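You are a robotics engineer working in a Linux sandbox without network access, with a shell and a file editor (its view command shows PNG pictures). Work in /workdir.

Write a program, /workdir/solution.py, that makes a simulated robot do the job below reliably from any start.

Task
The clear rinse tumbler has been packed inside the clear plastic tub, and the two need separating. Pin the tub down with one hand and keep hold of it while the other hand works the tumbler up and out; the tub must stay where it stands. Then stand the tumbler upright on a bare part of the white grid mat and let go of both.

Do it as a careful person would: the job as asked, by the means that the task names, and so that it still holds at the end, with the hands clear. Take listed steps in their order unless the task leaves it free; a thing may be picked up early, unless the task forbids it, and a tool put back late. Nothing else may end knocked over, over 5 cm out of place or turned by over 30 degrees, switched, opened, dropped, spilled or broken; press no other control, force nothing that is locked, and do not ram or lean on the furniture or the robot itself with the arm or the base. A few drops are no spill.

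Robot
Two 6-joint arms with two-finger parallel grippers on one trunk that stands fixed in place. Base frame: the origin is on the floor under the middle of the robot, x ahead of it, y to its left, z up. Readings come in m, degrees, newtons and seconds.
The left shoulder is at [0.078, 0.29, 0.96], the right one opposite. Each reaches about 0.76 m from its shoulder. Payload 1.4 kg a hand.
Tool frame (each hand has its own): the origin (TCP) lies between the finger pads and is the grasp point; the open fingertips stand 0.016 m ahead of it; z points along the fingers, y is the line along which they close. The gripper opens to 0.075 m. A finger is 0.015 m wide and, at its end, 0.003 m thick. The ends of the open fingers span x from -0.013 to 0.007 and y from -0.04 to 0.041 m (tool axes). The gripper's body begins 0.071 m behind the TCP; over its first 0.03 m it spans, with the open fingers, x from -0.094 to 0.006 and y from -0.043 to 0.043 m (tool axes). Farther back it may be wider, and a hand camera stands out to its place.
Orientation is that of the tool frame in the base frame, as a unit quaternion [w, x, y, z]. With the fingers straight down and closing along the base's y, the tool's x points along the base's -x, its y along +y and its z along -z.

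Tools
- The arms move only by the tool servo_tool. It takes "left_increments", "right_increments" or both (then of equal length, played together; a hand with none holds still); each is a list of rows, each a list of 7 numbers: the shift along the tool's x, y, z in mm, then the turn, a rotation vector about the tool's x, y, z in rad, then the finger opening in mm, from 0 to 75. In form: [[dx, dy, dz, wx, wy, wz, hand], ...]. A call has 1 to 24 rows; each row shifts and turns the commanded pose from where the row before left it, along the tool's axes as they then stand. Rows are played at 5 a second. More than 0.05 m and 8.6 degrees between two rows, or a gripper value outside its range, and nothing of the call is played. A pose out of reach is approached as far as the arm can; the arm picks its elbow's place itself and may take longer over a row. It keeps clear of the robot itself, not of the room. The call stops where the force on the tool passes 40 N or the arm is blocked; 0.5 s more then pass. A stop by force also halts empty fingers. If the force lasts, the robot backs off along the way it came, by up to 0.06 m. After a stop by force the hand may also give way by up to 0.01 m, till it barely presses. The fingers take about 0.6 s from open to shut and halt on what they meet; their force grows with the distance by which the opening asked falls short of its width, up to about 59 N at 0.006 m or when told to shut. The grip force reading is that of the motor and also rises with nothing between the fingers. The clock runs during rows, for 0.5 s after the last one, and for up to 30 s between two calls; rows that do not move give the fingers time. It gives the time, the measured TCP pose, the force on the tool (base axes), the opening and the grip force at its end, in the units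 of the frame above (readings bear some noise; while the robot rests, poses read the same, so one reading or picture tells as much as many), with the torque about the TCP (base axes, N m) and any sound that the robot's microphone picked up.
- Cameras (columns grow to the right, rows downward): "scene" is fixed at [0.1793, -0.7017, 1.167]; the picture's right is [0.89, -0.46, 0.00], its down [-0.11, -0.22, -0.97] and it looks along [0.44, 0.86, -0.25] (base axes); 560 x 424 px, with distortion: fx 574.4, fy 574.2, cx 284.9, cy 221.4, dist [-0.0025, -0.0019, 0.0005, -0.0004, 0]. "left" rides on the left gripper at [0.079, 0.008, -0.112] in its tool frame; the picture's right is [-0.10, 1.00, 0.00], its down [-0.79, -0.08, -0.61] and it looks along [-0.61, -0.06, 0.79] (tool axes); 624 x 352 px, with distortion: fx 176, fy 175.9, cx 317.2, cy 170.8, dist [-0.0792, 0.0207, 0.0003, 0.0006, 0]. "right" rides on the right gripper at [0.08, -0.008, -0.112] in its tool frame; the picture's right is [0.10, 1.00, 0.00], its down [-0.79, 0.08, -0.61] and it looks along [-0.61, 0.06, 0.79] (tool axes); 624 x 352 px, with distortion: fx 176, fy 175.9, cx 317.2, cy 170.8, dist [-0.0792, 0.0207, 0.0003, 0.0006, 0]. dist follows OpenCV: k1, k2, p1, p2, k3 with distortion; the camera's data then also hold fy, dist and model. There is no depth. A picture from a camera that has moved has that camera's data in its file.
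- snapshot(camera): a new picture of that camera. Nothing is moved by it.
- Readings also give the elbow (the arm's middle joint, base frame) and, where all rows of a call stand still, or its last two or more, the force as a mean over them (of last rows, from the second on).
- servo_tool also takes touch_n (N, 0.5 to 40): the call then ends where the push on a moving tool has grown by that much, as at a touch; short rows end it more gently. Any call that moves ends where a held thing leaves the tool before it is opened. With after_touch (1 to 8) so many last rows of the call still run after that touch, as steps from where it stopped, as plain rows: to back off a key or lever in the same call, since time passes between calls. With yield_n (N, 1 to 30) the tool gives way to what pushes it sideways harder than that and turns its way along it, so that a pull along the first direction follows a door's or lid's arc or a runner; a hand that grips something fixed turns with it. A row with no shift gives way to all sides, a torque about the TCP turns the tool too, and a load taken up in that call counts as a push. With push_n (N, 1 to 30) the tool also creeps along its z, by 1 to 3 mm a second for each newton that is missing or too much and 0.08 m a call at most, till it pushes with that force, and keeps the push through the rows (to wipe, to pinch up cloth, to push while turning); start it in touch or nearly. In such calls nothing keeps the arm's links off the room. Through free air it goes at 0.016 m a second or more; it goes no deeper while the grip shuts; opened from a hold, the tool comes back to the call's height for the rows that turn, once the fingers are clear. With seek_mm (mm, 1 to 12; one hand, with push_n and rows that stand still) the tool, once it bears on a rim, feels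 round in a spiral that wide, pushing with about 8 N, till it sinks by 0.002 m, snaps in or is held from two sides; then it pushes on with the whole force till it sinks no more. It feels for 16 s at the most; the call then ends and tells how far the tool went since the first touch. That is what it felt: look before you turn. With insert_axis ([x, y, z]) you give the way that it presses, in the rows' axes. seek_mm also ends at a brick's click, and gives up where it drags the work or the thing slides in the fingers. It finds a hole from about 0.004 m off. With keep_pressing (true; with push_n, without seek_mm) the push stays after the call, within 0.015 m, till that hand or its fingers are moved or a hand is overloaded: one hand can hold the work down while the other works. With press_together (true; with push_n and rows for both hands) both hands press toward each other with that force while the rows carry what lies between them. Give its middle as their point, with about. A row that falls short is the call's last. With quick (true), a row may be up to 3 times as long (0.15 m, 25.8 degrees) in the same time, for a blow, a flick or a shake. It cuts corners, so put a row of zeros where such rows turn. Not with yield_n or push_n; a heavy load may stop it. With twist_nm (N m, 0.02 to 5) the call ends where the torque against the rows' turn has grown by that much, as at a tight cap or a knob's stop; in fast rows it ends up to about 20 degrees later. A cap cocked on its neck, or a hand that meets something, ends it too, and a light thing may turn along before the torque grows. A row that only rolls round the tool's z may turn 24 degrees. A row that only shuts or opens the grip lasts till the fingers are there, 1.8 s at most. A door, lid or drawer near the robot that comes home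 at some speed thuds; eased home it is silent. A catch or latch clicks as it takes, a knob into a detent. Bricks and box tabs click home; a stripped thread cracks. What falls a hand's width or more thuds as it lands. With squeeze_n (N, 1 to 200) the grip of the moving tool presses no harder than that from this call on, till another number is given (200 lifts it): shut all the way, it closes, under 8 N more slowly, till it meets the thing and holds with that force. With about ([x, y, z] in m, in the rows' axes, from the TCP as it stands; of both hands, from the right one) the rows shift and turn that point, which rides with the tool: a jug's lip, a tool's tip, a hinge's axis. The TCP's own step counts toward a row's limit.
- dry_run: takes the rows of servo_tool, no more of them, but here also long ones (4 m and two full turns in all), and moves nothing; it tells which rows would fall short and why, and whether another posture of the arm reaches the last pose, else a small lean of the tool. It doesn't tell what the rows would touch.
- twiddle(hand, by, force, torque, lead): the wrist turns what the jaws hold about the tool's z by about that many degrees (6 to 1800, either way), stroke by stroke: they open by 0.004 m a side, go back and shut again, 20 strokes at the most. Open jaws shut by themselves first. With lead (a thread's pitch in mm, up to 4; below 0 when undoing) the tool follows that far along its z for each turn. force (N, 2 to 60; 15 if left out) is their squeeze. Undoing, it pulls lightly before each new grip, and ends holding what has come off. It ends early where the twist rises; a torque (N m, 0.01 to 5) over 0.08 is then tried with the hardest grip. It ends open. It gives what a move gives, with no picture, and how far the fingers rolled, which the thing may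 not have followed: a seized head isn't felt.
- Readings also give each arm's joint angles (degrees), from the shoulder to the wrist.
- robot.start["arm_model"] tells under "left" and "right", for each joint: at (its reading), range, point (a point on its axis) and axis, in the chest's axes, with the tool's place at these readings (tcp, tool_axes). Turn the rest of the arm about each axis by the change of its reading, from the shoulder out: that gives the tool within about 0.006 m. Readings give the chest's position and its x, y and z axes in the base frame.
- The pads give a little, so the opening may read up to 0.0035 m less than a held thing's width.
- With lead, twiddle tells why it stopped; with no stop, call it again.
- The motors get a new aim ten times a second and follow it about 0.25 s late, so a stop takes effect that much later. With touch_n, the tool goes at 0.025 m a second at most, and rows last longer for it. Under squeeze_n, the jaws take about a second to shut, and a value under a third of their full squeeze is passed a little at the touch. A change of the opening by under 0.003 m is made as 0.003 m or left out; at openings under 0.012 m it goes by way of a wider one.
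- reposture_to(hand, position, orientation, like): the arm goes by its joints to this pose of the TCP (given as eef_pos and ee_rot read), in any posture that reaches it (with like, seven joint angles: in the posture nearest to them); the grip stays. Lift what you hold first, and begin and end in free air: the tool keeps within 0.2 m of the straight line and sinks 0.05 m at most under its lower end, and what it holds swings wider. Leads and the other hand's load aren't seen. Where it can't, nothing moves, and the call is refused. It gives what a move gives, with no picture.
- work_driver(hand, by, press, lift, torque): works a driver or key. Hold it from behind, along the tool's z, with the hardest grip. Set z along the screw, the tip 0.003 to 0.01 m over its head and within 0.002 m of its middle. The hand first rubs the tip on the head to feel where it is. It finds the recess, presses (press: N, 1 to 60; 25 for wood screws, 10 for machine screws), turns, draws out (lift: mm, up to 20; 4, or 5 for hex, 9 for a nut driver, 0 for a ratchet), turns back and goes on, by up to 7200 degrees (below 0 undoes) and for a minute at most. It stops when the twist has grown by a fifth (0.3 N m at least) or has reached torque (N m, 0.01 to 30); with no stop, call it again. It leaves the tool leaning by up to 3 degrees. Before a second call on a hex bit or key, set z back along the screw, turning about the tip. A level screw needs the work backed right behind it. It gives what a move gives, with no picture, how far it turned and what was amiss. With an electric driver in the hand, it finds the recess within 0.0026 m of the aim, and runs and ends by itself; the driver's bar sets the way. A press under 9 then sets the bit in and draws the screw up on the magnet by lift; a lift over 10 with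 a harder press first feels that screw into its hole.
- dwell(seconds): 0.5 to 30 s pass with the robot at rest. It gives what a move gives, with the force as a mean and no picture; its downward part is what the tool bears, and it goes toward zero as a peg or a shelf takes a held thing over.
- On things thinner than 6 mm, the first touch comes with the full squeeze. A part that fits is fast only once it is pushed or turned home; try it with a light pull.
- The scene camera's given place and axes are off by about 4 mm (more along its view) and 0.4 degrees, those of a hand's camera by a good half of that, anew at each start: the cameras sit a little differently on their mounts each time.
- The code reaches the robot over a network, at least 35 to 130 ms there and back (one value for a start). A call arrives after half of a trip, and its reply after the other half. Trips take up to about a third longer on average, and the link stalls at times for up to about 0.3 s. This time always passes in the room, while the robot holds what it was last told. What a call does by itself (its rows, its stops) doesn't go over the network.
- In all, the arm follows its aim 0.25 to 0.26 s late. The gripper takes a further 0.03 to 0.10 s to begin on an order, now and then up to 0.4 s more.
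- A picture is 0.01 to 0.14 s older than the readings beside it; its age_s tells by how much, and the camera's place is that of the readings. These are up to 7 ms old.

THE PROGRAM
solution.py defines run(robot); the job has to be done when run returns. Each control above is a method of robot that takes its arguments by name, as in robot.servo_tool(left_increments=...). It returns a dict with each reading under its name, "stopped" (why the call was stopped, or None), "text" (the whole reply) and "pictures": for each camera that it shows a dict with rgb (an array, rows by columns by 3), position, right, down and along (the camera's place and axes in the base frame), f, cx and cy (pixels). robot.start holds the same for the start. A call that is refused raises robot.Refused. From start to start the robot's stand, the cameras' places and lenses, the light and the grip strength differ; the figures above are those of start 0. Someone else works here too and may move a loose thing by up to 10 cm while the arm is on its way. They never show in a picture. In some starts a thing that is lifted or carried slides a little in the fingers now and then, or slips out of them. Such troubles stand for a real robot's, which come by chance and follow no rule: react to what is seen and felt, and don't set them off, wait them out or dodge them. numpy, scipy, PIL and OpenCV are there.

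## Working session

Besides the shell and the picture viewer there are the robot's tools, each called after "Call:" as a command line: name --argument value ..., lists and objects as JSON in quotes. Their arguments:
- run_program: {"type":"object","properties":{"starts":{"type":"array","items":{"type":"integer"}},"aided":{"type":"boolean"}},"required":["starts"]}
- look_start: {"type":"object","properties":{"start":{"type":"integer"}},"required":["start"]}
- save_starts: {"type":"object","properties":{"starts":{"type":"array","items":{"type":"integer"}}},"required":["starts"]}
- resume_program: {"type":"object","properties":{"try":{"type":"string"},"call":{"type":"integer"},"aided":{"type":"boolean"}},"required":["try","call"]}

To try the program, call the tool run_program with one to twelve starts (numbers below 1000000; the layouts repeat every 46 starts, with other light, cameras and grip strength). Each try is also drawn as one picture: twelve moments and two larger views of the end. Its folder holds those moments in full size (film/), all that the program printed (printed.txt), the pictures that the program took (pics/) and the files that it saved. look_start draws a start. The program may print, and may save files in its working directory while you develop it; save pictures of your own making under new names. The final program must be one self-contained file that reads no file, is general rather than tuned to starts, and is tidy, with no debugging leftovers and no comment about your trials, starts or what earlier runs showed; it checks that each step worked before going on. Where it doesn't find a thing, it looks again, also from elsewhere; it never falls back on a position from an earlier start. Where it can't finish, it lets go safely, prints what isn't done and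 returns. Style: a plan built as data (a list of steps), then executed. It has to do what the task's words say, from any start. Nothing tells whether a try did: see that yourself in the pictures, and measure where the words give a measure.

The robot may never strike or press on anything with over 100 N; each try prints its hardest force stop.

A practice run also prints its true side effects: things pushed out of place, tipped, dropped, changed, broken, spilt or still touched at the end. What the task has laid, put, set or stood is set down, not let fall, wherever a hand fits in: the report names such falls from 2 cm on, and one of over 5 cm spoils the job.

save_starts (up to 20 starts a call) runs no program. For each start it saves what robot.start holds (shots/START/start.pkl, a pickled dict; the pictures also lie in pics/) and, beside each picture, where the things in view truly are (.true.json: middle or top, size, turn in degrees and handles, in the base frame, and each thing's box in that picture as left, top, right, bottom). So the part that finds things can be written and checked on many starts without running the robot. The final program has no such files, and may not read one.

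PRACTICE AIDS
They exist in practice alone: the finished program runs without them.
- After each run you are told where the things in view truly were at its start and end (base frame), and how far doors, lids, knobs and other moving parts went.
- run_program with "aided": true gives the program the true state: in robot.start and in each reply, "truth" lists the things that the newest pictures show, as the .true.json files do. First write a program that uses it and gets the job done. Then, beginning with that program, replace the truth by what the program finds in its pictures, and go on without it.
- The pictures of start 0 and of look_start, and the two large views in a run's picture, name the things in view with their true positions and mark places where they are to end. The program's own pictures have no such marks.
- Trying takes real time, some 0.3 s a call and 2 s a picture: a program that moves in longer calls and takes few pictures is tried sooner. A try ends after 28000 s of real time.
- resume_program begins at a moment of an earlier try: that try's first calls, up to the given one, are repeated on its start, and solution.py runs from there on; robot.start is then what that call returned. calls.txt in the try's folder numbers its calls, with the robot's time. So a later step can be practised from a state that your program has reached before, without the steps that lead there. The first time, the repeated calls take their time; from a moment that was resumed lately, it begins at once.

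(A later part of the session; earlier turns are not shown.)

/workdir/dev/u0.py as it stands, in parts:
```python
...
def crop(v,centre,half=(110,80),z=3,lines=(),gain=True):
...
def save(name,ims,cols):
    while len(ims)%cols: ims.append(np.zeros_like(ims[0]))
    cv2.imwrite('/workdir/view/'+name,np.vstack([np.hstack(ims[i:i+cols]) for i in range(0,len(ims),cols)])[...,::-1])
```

View /tmp/end.png

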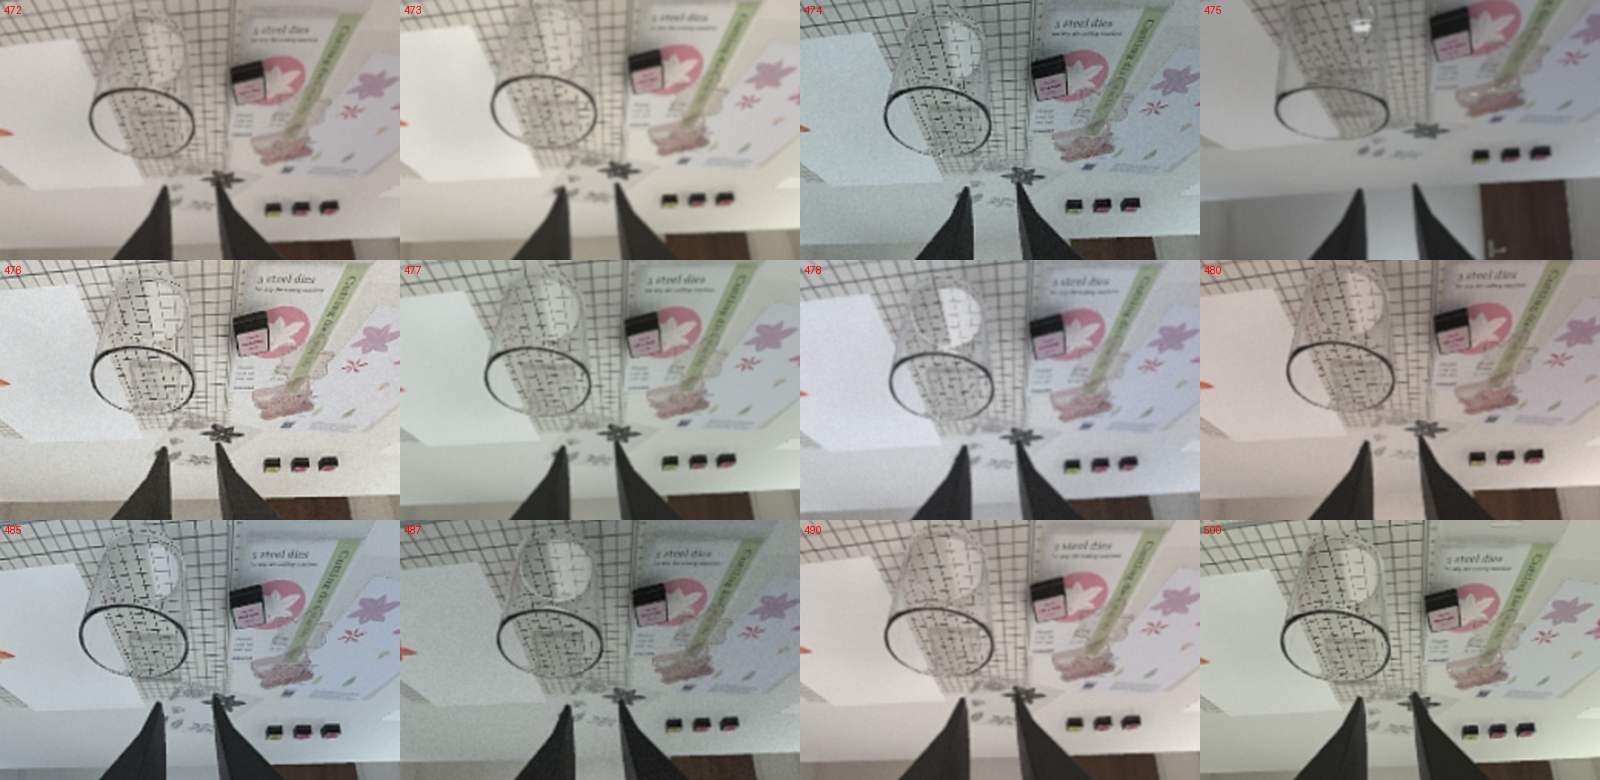

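View /tmp/carry.png

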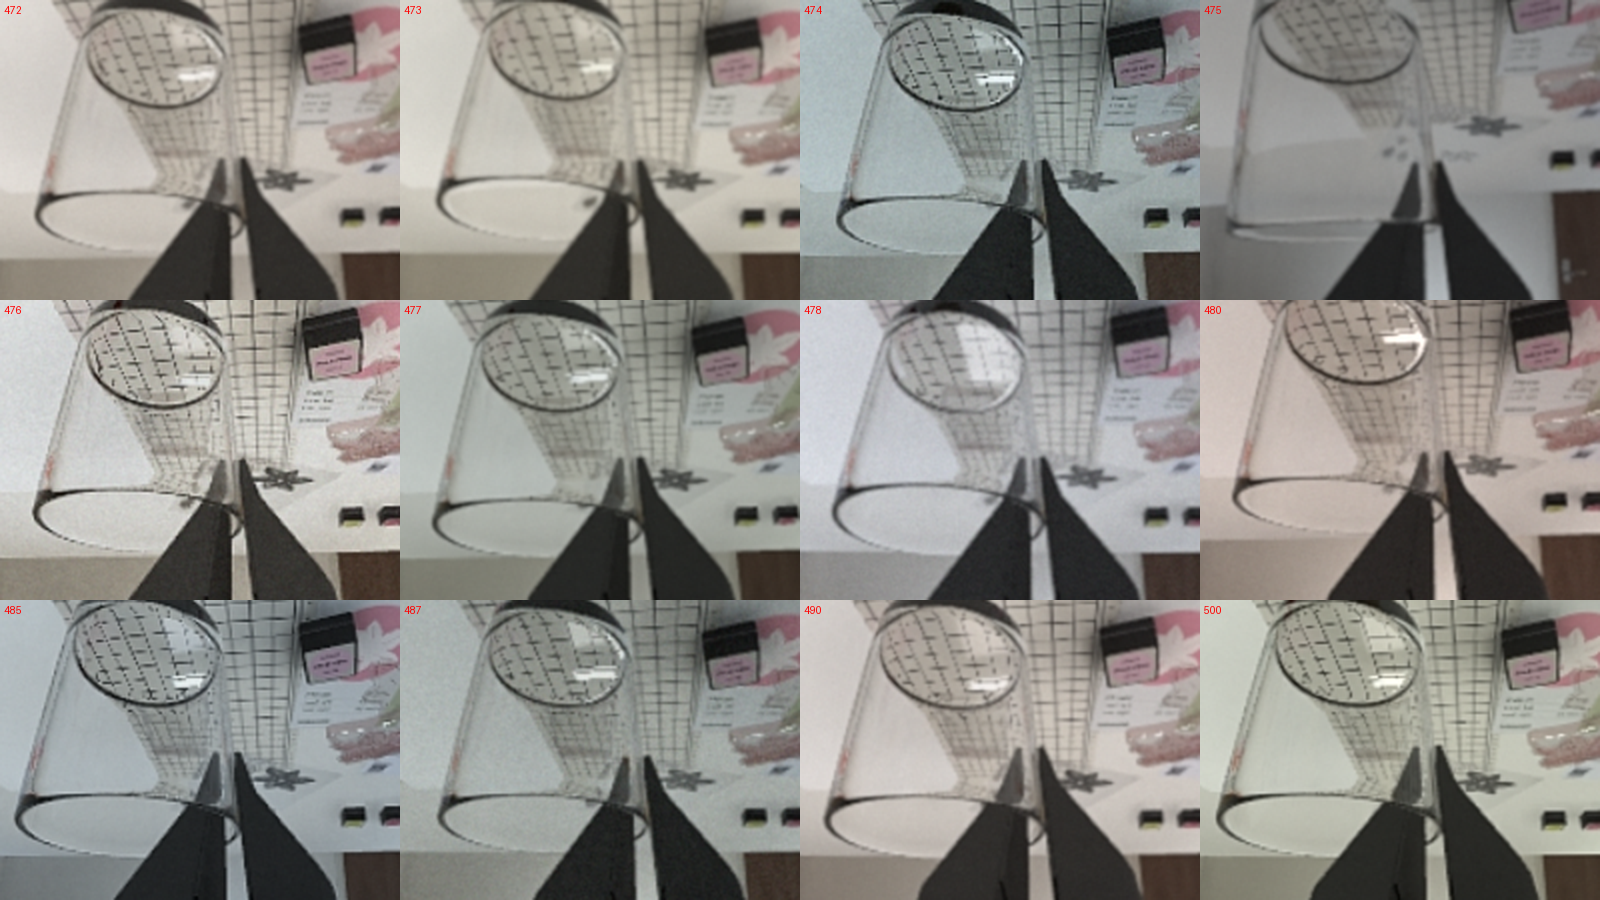

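View /tmp/last.png

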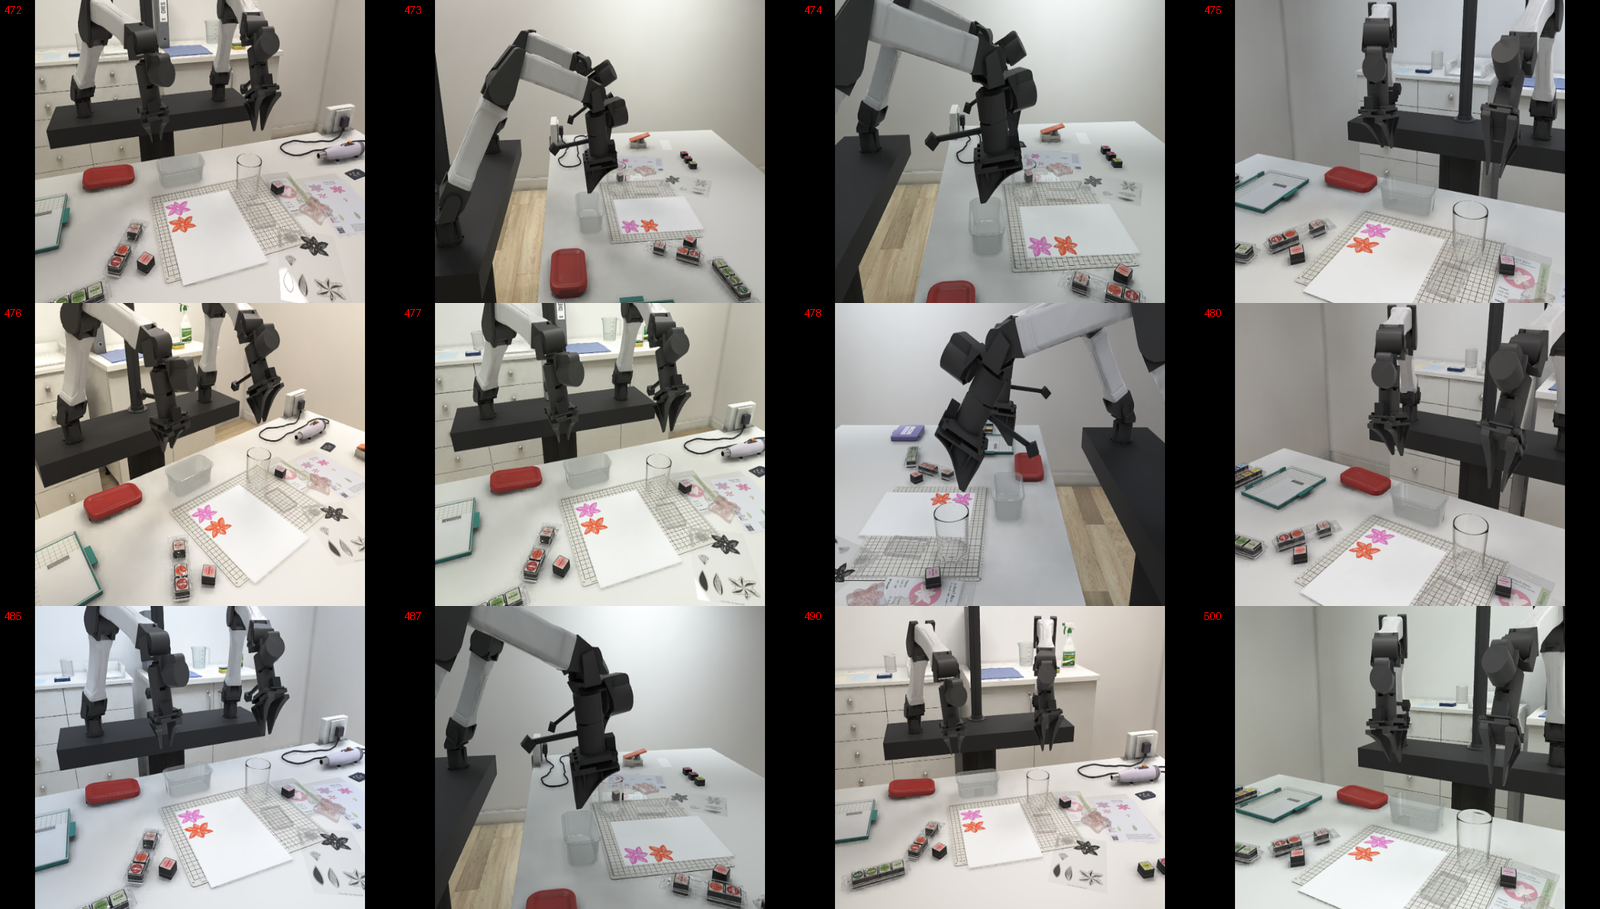

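Call:
run_program --starts '[4600,9217,13826,27609,46033,92005,138021,276044,460010,920029]' --aided false

```text
start 4600: the program ran to its end; ended at 118 s after 62 calls; force stops 0; side effects: none; picture: runs/040_start4600/film.png
truly, at the start (base frame, m): box for scraps middle [0.495, -0.03, 0.79], turned 90.0 degrees; brush glass middle [0.495, -0.005, 0.811], turned 90.0 degrees; grid mat middle [0.704, 0.05, 0.761], turned 90.0 degrees; lid middle [0.42, -0.27, 0.773], turned 90.0 degrees
truly, at the end (base frame, m): box for scraps middle [0.497, -0.03, 0.79], turned 88.0 degrees; brush glass middle [0.62, 0.176, 0.808], turned 86.0 degrees; grid mat middle [0.704, 0.05, 0.761], turned 90.0 degrees; lid of the pale pink ink cube middle [0.653, 0.26, 0.778], turned 102.0 degrees; pale pink ink cube middle [0.653, 0.26, 0.772], turned 102.0 degrees; sealed pack of lily dies middle [0.663, 0.297, 0.762], turned 86.0 degrees; lid middle [0.42, -0.27, 0.773], turned 90.0 degrees; oblong acrylic block middle [0.738, 0.152, 0.767], turned 83.0 degrees; solid lily stamp middle [0.705, 0.328, 0.763], turned 22.0 degrees; lily shading stamp middle [0.771, 0.32, 0.775], turned -66.0 degrees; lid of the blush ink cube middle [0.696, -0.206, 0.776], turned 60.0 degrees; square acrylic block middle [0.771, 0.32, 0.768], turned 114.0 degrees; blush ink cube middle [0.696, -0.206, 0.77], turned 60.0 degrees; long border stamp middle [0.812, 0.206, 0.765], turned 62.0 degrees; bud cluster stamp middle [0.832, 0.193, 0.764], turned 62.0 degrees; short border stamp middle [0.83, 0.162, 0.764], turned 152.0 degrees
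truly, parts that move: lid of the clear case of red inks turns from 0 (shut) to 150 (open) degrees: -0 at the start, -0 to -0 on the way, -0 at the end; clear door of the stamping platform turns from 0 (shut) to 170 (open) degrees: -0.3 at the start, -0.3 to -0.3 on the way, -0.3 at the end
The tumbler stands on the mat and the tub is where it stood.

start 9217: the program ran to its end; ended at 105 s after 56 calls; force stops 0; side effects: none; picture: runs/040_start9217/film.png
truly, at the start (base frame, m): box for scraps middle [0.445, 0.02, 0.79], turned 90.0 degrees; brush glass middle [0.445, 0.045, 0.811], turned 90.0 degrees; grid mat middle [0.654, 0.1, 0.761], turned 90.0 degrees; lid middle [0.37, -0.22, 0.773], turned 90.0 degrees; lid of the pale pink ink cube middle [0.603, 0.31, 0.778], turned 102.0 degrees; pale pink ink cube middle [0.603, 0.31, 0.772], turned 102.0 degrees
truly, at the end (base frame, m): box for scraps middle [0.446, 0.024, 0.79], turned 90.0 degrees; brush glass middle [0.572, 0.221, 0.808], turned 83.0 degrees; grid mat middle [0.654, 0.1, 0.761], turned 90.0 degrees; lid of the pale pink ink cube middle [0.603, 0.31, 0.778], turned 102.0 degrees; pale pink ink cube middle [0.603, 0.31, 0.772], turned 102.0 degrees; sealed pack of lily dies middle [0.613, 0.347, 0.762], turned 86.0 degrees; lid middle [0.37, -0.22, 0.773], turned 90.0 degrees; oblong acrylic block middle [0.688, 0.202, 0.767], turned 83.0 degrees; solid lily stamp middle [0.654, 0.378, 0.763], turned 22.0 degrees; lid of the blush ink cube middle [0.646, -0.156, 0.776], turned 60.0 degrees; blush ink cube middle [0.646, -0.156, 0.77], turned 60.0 degrees; lily shading stamp middle [0.721, 0.37, 0.775], turned -66.0 degrees; square acrylic block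 middle [0.721, 0.37, 0.768], turned 114.0 degrees; long border stamp middle [0.762, 0.256, 0.765], turned 62.0 degrees; sheet of card with two stamped lilies middle [0.686, 0.046, 0.762], its own corners [[0.824, -0.065, 0.762], [0.827, 0.151, 0.762], [0.548, 0.156, 0.762], [0.544, -0.06, 0.762]], 100% lying open; bud cluster stamp middle [0.782, 0.243, 0.764], turned 62.0 degrees
truly, parts that move: lid of the clear case of red inks turns from 0 (shut) to 150 (open) degrees: -0 at the start, -0 to -0 on the way, -0 at the end; clear door of the stamping platform turns from 0 (shut) to 170 (open) degrees: -0.3 at the start, -0.3 to -0.3 on the way, -0.3 at the end
The tumbler stands on the mat and the tub is where it stood.

start 13826: the program ran to its end; ended at 106 s after 56 calls; force stops 0; side effects: none; picture: runs/040_start13826/film.png
truly, at the start (base frame, m): box for scraps middle [0.445, 0.02, 0.79], turned 90.0 degrees; brush glass middle [0.445, 0.045, 0.811], turned 90.0 degrees; grid mat middle [0.654, 0.1, 0.761], turned 90.0 degrees; lid middle [0.37, -0.22, 0.773], turned 90.0 degrees; lid of the pale pink ink cube middle [0.603, 0.31, 0.778], turned 102.0 degrees; pale pink ink cube middle [0.603, 0.31, 0.772], turned 102.0 degrees
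truly, at the end (base frame, m): box for scraps middle [0.447, 0.019, 0.79], turned 90.0 degrees; brush glass middle [0.561, 0.221, 0.808], turned 84.0 degrees; grid mat middle [0.654, 0.1, 0.761], turned 90.0 degrees; lid of the pale pink ink cube middle [0.603, 0.31, 0.778], turned 102.0 degrees; pale pink ink cube middle [0.603, 0.31, 0.772], turned 102.0 degrees; sealed pack of lily dies middle [0.613, 0.347, 0.762], turned 86.0 degrees; lid middle [0.37, -0.22, 0.773], turned 90.0 degrees; oblong acrylic block middle [0.688, 0.202, 0.767], turned 83.0 degrees; solid lily stamp middle [0.654, 0.378, 0.763], turned 22.0 degrees; lid of the blush ink cube middle [0.646, -0.156, 0.776], turned 60.0 degrees; blush ink cube middle [0.646, -0.156, 0.77], turned 60.0 degrees; lily shading stamp middle [0.721, 0.37, 0.775], turned -66.0 degrees; square acrylic block middle [0.721, 0.37, 0.768], turned 114.0 degrees; long border stamp middle [0.762, 0.256, 0.765], turned 62.0 degrees; sheet of card with two stamped lilies middle [0.686, 0.046, 0.762], its own corners [[0.824, -0.065, 0.762], [0.827, 0.151, 0.762], [0.548, 0.156, 0.762], [0.544, -0.06, 0.762]], 100% lying open; lid of the clear case of red inks middle [0.689, -0.181, 0.781], turned to -0.0 degrees (shut 0.0, open 150.0)
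truly, parts that move: lid of the clear case of red inks turns from 0 (shut) to 150 (open) degrees: -0 at the start, -0 to -0 on the way, -0 at the end; clear door of the stamping platform turns from 0 (shut) to 170 (open) degrees: -0.3 at the start, -0.3 to -0.3 on the way, -0.3 at the end
The tumbler stands on the mat and the tub is where it stood.

start 27609: the program ran to its end; ended at 110 s after 58 calls; force stops 0; side effects: none; picture: runs/040_start27609/film.png
truly, at the start (base frame, m): box for scraps middle [0.445, -0.03, 0.79], turned 90.0 degrees; brush glass middle [0.445, -0.005, 0.811], turned 90.0 degrees; grid mat middle [0.654, 0.049, 0.761], turned 90.0 degrees; lid middle [0.37, -0.27, 0.773], turned 90.0 degrees; bar magnet middle [0.492, -0.461, 0.769], turned 90.0 degrees; clear door of the stamping platform middle [0.525, -0.481, 0.773], turned to -0.3 degrees (shut 0.0, open 170.0); stamping platform middle [0.525, -0.489, 0.768], turned 90.0 degrees; white card panel middle [0.553, -0.461, 0.768], its own corners [[0.623, -0.515, 0.768], [0.623, -0.407, 0.768], [0.483, -0.407, 0.768], [0.483, -0.515, 0.768]], 100% lying open; lid of the lemon ink cube middle [0.525, -0.63, 0.776], turned 178.0 degrees; lid of the pale pink ink cube middle [0.603, 0.26, 0.778], turned 102.0 degrees; pale pink ink cube middle [0.603, 0.26, 0.772], turned 102.0 degrees; lid of the amber ink cube middle [0.558, -0.631, 0.776], turned 178.0 degrees; lid of the clear case of earth inks middle [0.576, -0.632, 0.781], turned to -0.0 degrees (shut 0.0, open 150.0); lid of the sky ink cube middle [0.525, -0.703, 0.776], turned -179.0 degrees; sealed pack of lily dies middle [0.613, 0.296, 0.762], turned 86.0 degrees; lid of the cocoa ink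 cube middle [0.592, -0.633, 0.776], turned 178.0 degrees
truly, at the end (base frame, m): box for scraps middle [0.442, -0.032, 0.79], turned 92.0 degrees; brush glass middle [0.562, 0.171, 0.808], turned 93.0 degrees; grid mat middle [0.654, 0.049, 0.761], turned 90.0 degrees; lid of the pale pink ink cube middle [0.603, 0.26, 0.778], turned 102.0 degrees; pale pink ink cube middle [0.603, 0.26, 0.772], turned 102.0 degrees; sealed pack of lily dies middle [0.613, 0.296, 0.762], turned 86.0 degrees; lid middle [0.37, -0.27, 0.773], turned 90.0 degrees; oblong acrylic block middle [0.688, 0.152, 0.767], turned 82.0 degrees; solid lily stamp middle [0.655, 0.328, 0.763], turned 22.0 degrees; lid of the blush ink cube middle [0.646, -0.207, 0.776], turned 60.0 degrees; lily shading stamp middle [0.721, 0.32, 0.775], turned -66.0 degrees; blush ink cube middle [0.646, -0.207, 0.77], turned 60.0 degrees; square acrylic block middle [0.721, 0.32, 0.768], turned 114.0 degrees; long border stamp middle [0.762, 0.206, 0.765], turned 62.0 degrees; bud cluster stamp middle [0.782, 0.193, 0.764], turned 62.0 degrees; short border stamp middle [0.78, 0.162, 0.764], turned 152.0 degrees
truly, parts that move: clear door of the stamping platform turns from 0 (shut) to 170 (open) degrees: -0.3 at the start, -0.3 to -0.3 on the way, -0.3 at the end; lid of the clear case of earth inks turns from 0 (shut) to 150 (open) degrees: -0 at the start, -0 to -0 on the way, -0 at the end; lid of the clear case of red inks turns from 0 (shut) to 150 (open) degrees: -0 at the start, -0 to -0 on the way, -0 at the end
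The tumbler stands on the mat and the tub is where it stood.

start 46033: the program ran to its end; ended at 113 s after 60 calls; force stops 0; side effects: none; picture: runs/040_start46033/film.png
truly, at the start (base frame, m): box for scraps middle [0.445, -0.03, 0.79], turned 90.0 degrees; brush glass middle [0.445, -0.005, 0.811], turned 90.0 degrees; grid mat middle [0.654, 0.05, 0.761], turned 90.0 degrees; lid middle [0.37, -0.27, 0.773], turned 90.0 degrees; lid of the pale pink ink cube middle [0.603, 0.26, 0.778], turned 102.0 degrees; pale pink ink cube middle [0.603, 0.26, 0.772], turned 102.0 degrees; lid of the blush ink cube middle [0.646, -0.206, 0.776], turned 60.0 degrees; blush ink cube middle [0.646, -0.206, 0.77], turned 60.0 degrees; sealed pack of lily dies middle [0.613, 0.297, 0.762], turned 86.0 degrees; bar magnet middle [0.492, -0.461, 0.769], turned 90.0 degrees
truly, at the end (base frame, m): box for scraps middle [0.448, -0.03, 0.79], turned 91.0 degrees; brush glass middle [0.579, 0.169, 0.808], turned 94.0 degrees; grid mat middle [0.654, 0.05, 0.761], turned 90.0 degrees; lid of the pale pink ink cube middle [0.603, 0.26, 0.778], turned 102.0 degrees; pale pink ink cube middle [0.603, 0.26, 0.772], turned 102.0 degrees; sealed pack of lily dies middle [0.613, 0.297, 0.762], turned 86.0 degrees; lid middle [0.37, -0.27, 0.773], turned 90.0 degrees; oblong acrylic block middle [0.688, 0.152, 0.767], turned 83.0 degrees; solid lily stamp middle [0.655, 0.328, 0.763], turned 22.0 degrees; lid of the blush ink cube middle [0.646, -0.206, 0.776], turned 60.0 degrees; blush ink cube middle [0.646, -0.206, 0.77], turned 60.0 degrees; lily shading stamp middle [0.721, 0.32, 0.775], turned -66.0 degrees; square acrylic block middle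 [0.721, 0.32, 0.768], turned 114.0 degrees; long border stamp middle [0.762, 0.206, 0.765], turned 62.0 degrees; bud cluster stamp middle [0.782, 0.193, 0.764], turned 62.0 degrees; short border stamp middle [0.78, 0.162, 0.764], turned 152.0 degrees
truly, parts that move: lid of the clear case of red inks turns from 0 (shut) to 150 (open) degrees: -0 at the start, -0 to -0 on the way, -0 at the end
The tumbler stands on the mat and the tub is where it stood.

start 92005: the program ran to its end; ended at 108 s after 57 calls; force stops 0; side effects: none; picture: runs/040_start92005/film.png
truly, at the start (base frame, m): box for scraps middle [0.495, -0.03, 0.79], turned 90.0 degrees; brush glass middle [0.495, -0.005, 0.811], turned 90.0 degrees; grid mat middle [0.704, 0.049, 0.761], turned 90.0 degrees; lid middle [0.42, -0.27, 0.773], turned 90.0 degrees
truly, at the end (base frame, m): box for scraps middle [0.494, -0.032, 0.79], turned 91.0 degrees; brush glass middle [0.62, 0.166, 0.808], turned 98.0 degrees; grid mat middle [0.704, 0.049, 0.761], turned 90.0 degrees; lid of the pale pink ink cube middle [0.653, 0.26, 0.778], turned 102.0 degrees; pale pink ink cube middle [0.653, 0.26, 0.772], turned 102.0 degrees; sealed pack of lily dies middle [0.663, 0.296, 0.762], turned 86.0 degrees; lid middle [0.42, -0.27, 0.773], turned 90.0 degrees; oblong acrylic block middle [0.738, 0.152, 0.767], turned 82.0 degrees; solid lily stamp middle [0.705, 0.328, 0.763], turned 22.0 degrees; lid of the blush ink cube middle [0.696, -0.207, 0.776], turned 60.0 degrees; blush ink cube middle [0.696, -0.207, 0.77], turned 60.0 degrees; lily shading stamp middle [0.772, 0.32, 0.775], turned -66.0 degrees; square acrylic block middle [0.771, 0.32, 0.768], turned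 114.0 degrees; long border stamp middle [0.812, 0.206, 0.765], turned 62.0 degrees; bud cluster stamp middle [0.832, 0.193, 0.764], turned 62.0 degrees; short border stamp middle [0.83, 0.162, 0.764], turned 152.0 degrees
truly, parts that move: lid of the clear case of red inks turns from 0 (shut) to 150 (open) degrees: -0 at the start, -0 to -0 on the way, -0 at the end
The tumbler stands on the mat and the tub is where it stood.

start 138021: the program ran to its end; ended at 112 s after 60 calls; force stops 0; side effects: none; picture: runs/040_start138021/film.png
truly, at the start (base frame, m): box for scraps middle [0.395, -0.03, 0.79], turned 90.0 degrees; brush glass middle [0.395, -0.005, 0.811], turned 90.0 degrees; grid mat middle [0.604, 0.049, 0.761], turned 90.0 degrees; lid middle [0.32, -0.27, 0.773], turned 90.0 degrees; lid of the pale pink ink cube middle [0.553, 0.26, 0.778], turned 102.0 degrees; pale pink ink cube middle [0.553, 0.26, 0.772], turned 102.0 degrees; lid of the blush ink cube middle [0.596, -0.207, 0.776], turned 60.0 degrees; blush ink cube middle [0.596, -0.207, 0.77], turned 60.0 degrees
truly, at the end (base frame, m): box for scraps middle [0.396, -0.033, 0.79], turned 90.0 degrees; brush glass middle [0.521, 0.167, 0.808], turned 86.0 degrees; grid mat middle [0.604, 0.049, 0.761], turned 90.0 degrees; lid of the pale pink ink cube middle [0.553, 0.26, 0.778], turned 102.0 degrees; pale pink ink cube middle [0.553, 0.26, 0.772], turned 102.0 degrees; sealed pack of lily dies middle [0.563, 0.296, 0.762], turned 86.0 degrees; lid middle [0.32, -0.27, 0.773], turned 90.0 degrees; oblong acrylic block middle [0.638, 0.152, 0.767], turned 82.0 degrees; solid lily stamp middle [0.605, 0.328, 0.763], turned 22.0 degrees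; lid of the blush ink cube middle [0.596, -0.207, 0.776], turned 60.0 degrees; lily shading stamp middle [0.672, 0.32, 0.775], turned -66.0 degrees; square acrylic block middle [0.671, 0.32, 0.768], turned 114.0 degrees; blush ink cube middle [0.596, -0.207, 0.77], turned 60.0 degrees; long border stamp middle [0.712, 0.206, 0.765], turned 62.0 degrees; bud cluster stamp middle [0.732, 0.193, 0.764], turned 62.0 degrees; short border stamp middle [0.73, 0.162, 0.764], turned 152.0 degrees
truly, parts that move: lid of the clear case of red inks turns from 0 (shut) to 150 (open) degrees: -0 at the start, -0 to -0 on the way, -0 at the end; clear door of the stamping platform turns from 0 (shut) to 170 (open) degrees: -0.3 at the start, -0.3 to -0.3 on the way, -0.3 at the end
The tumbler stands on the mat and the tub is where it stood.

start 276044: the program ran to its end; ended at 112 s after 60 calls; force stops 0; side effects: none; picture: runs/040_start276044/film.png
truly, at the start (base frame, m): box for scraps middle [0.445, -0.03, 0.79], turned 90.0 degrees; brush glass middle [0.445, -0.005, 0.811], turned 90.0 degrees; grid mat middle [0.654, 0.049, 0.761], turned 90.0 degrees; lid middle [0.37, -0.27, 0.773], turned 90.0 degrees; lid of the pale pink ink cube middle [0.603, 0.26, 0.778], turned 102.0 degrees
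truly, at the end (base frame, m): box for scraps middle [0.443, -0.032, 0.79], turned 91.0 degrees; brush glass middle [0.565, 0.168, 0.808], turned 82.0 degrees; grid mat middle [0.654, 0.049, 0.761], turned 90.0 degrees; lid of the pale pink ink cube middle [0.603, 0.26, 0.778], turned 102.0 degrees; pale pink ink cube middle [0.603, 0.26, 0.772], turned 102.0 degrees; sealed pack of lily dies middle [0.613, 0.296, 0.762], turned 86.0 degrees; lid middle [0.37, -0.27, 0.773], turned 90.0 degrees; oblong acrylic block middle [0.688, 0.152, 0.767], turned 82.0 degrees; solid lily stamp middle [0.655, 0.328, 0.763], turned 22.0 degrees; lid of the blush ink cube middle [0.646, -0.207, 0.776], turned 60.0 degrees; lily shading stamp middle [0.722, 0.32, 0.775], turned -66.0 degrees; blush ink cube middle [0.646, -0.207, 0.77], turned 60.0 degrees; square acrylic block middle [0.721, 0.32, 0.768], turned 114.0 degrees; long border stamp middle [0.762, 0.206, 0.765], turned 62.0 degrees; bud cluster stamp middle [0.782, 0.193, 0.764], turned 62.0 degrees; short border stamp middle [0.78, 0.162, 0.764], turned 152.0 degrees
truly, parts that move: lid of the clear case of red inks turns from 0 (shut) to 150 (open) degrees: -0 at the start, -0 to -0 on the way, -0 at the end; clear door of the stamping platform turns from 0 (shut) to 170 (open) degrees: -0.3 at the start, -0.3 to -0.3 on the way, -0.3 at the end
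The tumbler stands on the mat and the tub is where it stood.

start 460010: the program ran to its end; ended at 111 s after 58 calls; force stops 0; side effects: none; picture: runs/040_start460010/film.png
truly, at the start (base frame, m): box for scraps middle [0.495, -0.03, 0.79], turned 90.0 degrees; brush glass middle [0.495, -0.005, 0.811], turned 90.0 degrees; grid mat middle [0.704, 0.05, 0.761], turned 90.0 degrees; lid middle [0.42, -0.27, 0.773], turned 90.0 degrees
truly, at the end (base frame, m): box for scraps middle [0.498, -0.027, 0.79], turned 91.0 degrees; brush glass middle [0.631, 0.165, 0.808], turned 96.0 degrees; grid mat middle [0.704, 0.05, 0.761], turned 90.0 degrees; lid of the pale pink ink cube middle [0.653, 0.26, 0.778], turned 102.0 degrees; pale pink ink cube middle [0.653, 0.26, 0.772], turned 102.0 degrees; sealed pack of lily dies middle [0.663, 0.297, 0.762], turned 86.0 degrees; lid middle [0.42, -0.27, 0.773], turned 90.0 degrees; oblong acrylic block middle [0.738, 0.152, 0.767], turned 83.0 degrees; solid lily stamp middle [0.705, 0.328, 0.763], turned 22.0 degrees; lid of the blush ink cube middle [0.696, -0.206, 0.776], turned 60.0 degrees; lily shading stamp middle [0.771, 0.32, 0.775], turned -66.0 degrees; blush ink cube middle [0.696, -0.206, 0.77], turned 60.0 degrees; square acrylic block middle [0.771, 0.32, 0.768], turned 114.0 degrees; long border stamp middle [0.812, 0.206, 0.765], turned 62.0 degrees; bud cluster stamp middle [0.832, 0.193, 0.764], turned 62.0 degrees; short border stamp middle [0.83, 0.162, 0.764], turned 152.0 degrees
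truly, parts that move: lid of the clear case of red inks turns from 0 (shut) to 150 (open) degrees: -0 at the start, -0 to -0 on the way, -0 at the end
The tumbler stands on the mat and the tub is where it stood.

start 920029: the program ran to its end; ended at 116 s after 61 calls; force stops 0; side effects: none; picture: runs/040_start920029/film.png
truly, at the start (base frame, m): box for scraps middle [0.445, 0.02, 0.79], turned 90.0 degrees; brush glass middle [0.445, 0.045, 0.811], turned 90.0 degrees; grid mat middle [0.654, 0.099, 0.761], turned 90.0 degrees; lid middle [0.37, -0.22, 0.773], turned 90.0 degrees; lid of the pale pink ink cube middle [0.603, 0.31, 0.778], turned 102.0 degrees; pale pink ink cube middle [0.603, 0.31, 0.772], turned 102.0 degrees
truly, at the end (base frame, m): box for scraps middle [0.447, 0.026, 0.79], turned 90.0 degrees; brush glass middle [0.567, 0.23, 0.808], turned 83.0 degrees; grid mat middle [0.654, 0.099, 0.761], turned 90.0 degrees; lid of the pale pink ink cube middle [0.603, 0.31, 0.778], turned 102.0 degrees; pale pink ink cube middle [0.603, 0.31, 0.772], turned 102.0 degrees; lid middle [0.37, -0.22, 0.773], turned 90.0 degrees; sealed pack of lily dies middle [0.613, 0.346, 0.762], turned 86.0 degrees; oblong acrylic block middle [0.688, 0.202, 0.767], turned 83.0 degrees; solid lily stamp middle [0.655, 0.378, 0.763], turned 22.0 degrees; lid of the blush ink cube middle [0.646, -0.157, 0.776], turned 60.0 degrees; blush ink cube middle [0.646, -0.157, 0.77], turned 60.0 degrees; lily shading stamp middle [0.721, 0.37, 0.775], turned -66.0 degrees; square acrylic block middle [0.721, 0.37, 0.768], turned 114.0 degrees; long border stamp middle [0.762, 0.256, 0.765], turned 62.0 degrees; sheet of card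 with two stamped lilies middle [0.686, 0.045, 0.762], its own corners [[0.824, -0.065, 0.762], [0.827, 0.151, 0.762], [0.548, 0.155, 0.762], [0.544, -0.06, 0.762]], 100% lying open; lid of the clear case of red inks middle [0.689, -0.181, 0.781], turned to -0.0 degrees (shut 0.0, open 150.0)
truly, parts that move: lid of the clear case of red inks turns from 0 (shut) to 150 (open) degrees: -0 at the start, -0 to -0 on the way, -0 at the end; clear door of the stamping platform turns from 0 (shut) to 170 (open) degrees: -0.3 at the start, -0.3 to -0.3 on the way, -0.3 at the end
The tumbler stands on the mat and the tub is where it stood.
```

```bash
cd /workdir && cmp solution.py dev/final_candidate_2.py && cmp solution.py runs/040_start920029/solution.py && echo same && python - <<'E'
from PIL import Image, ImageDraw
import glob
ds=sorted(glob.glob('runs/040_*'))
A=Image.new('RGB',(5*300,4*210))
for i,d in enumerate(ds):
    fs=sorted(glob.glob(d+'/pics/*_left.png')); n=d.split('start')[1]
    im=Image.open(fs[-2]).crop((195,70,409,220)).resize((300,210),Image.LANCZOS); ImageDraw.Draw(im).text((4,4),n+' carry',fill='red'); A.paste(im,(i%5*300,i//5*420))
    im=Image.open(fs[-1]).crop((192,20,452,202)).resize((300,210),Image.LANCZOS); ImageDraw.Draw(im).text((4,4),n+' end',fill='red'); A.paste(im,(i%5*300,i//5*420+210))
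A.save('/tmp/end.png')
E
```

```text
same
```

View /tmp/end.png

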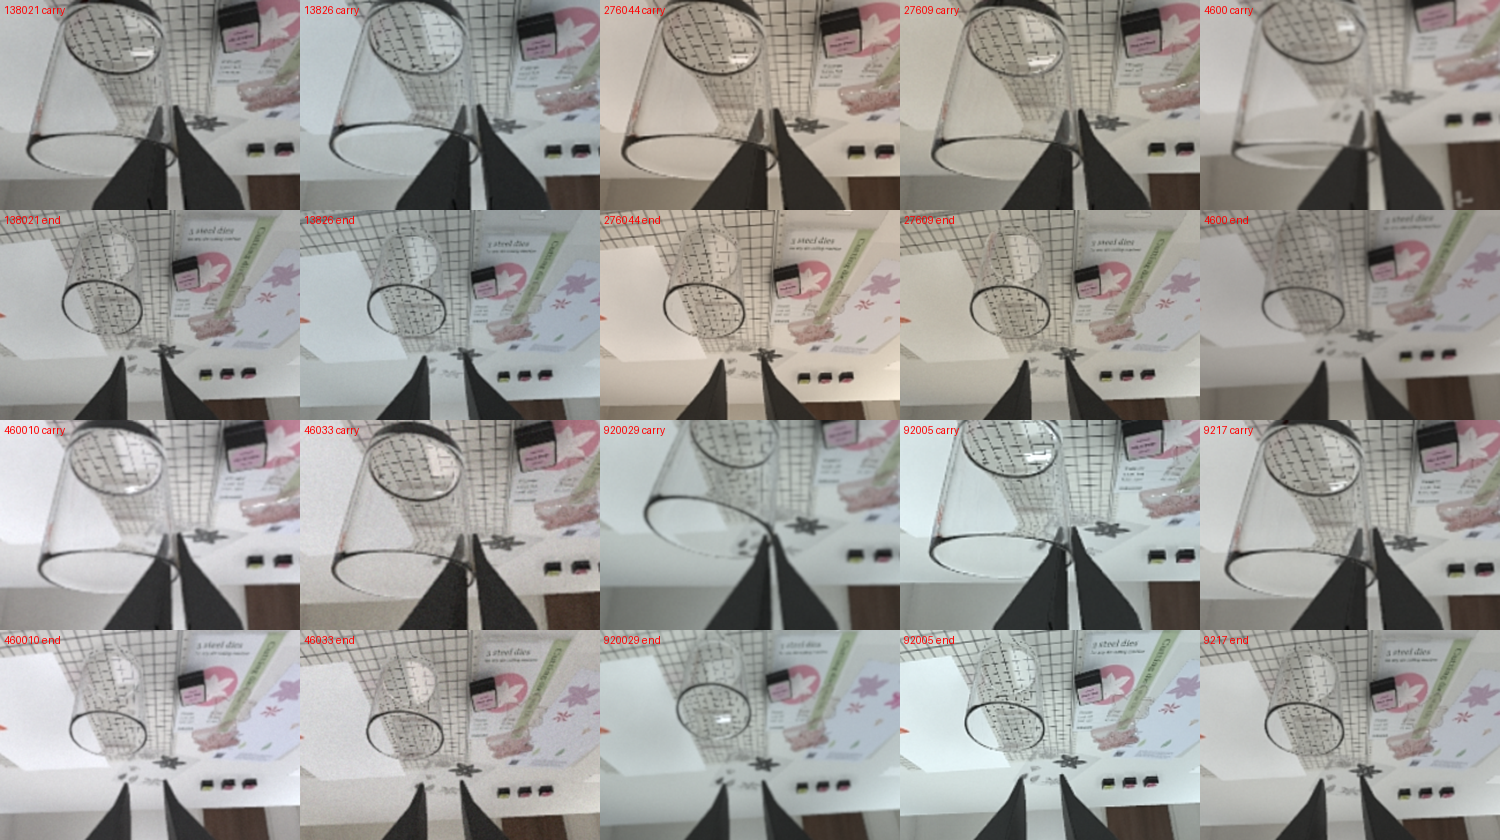

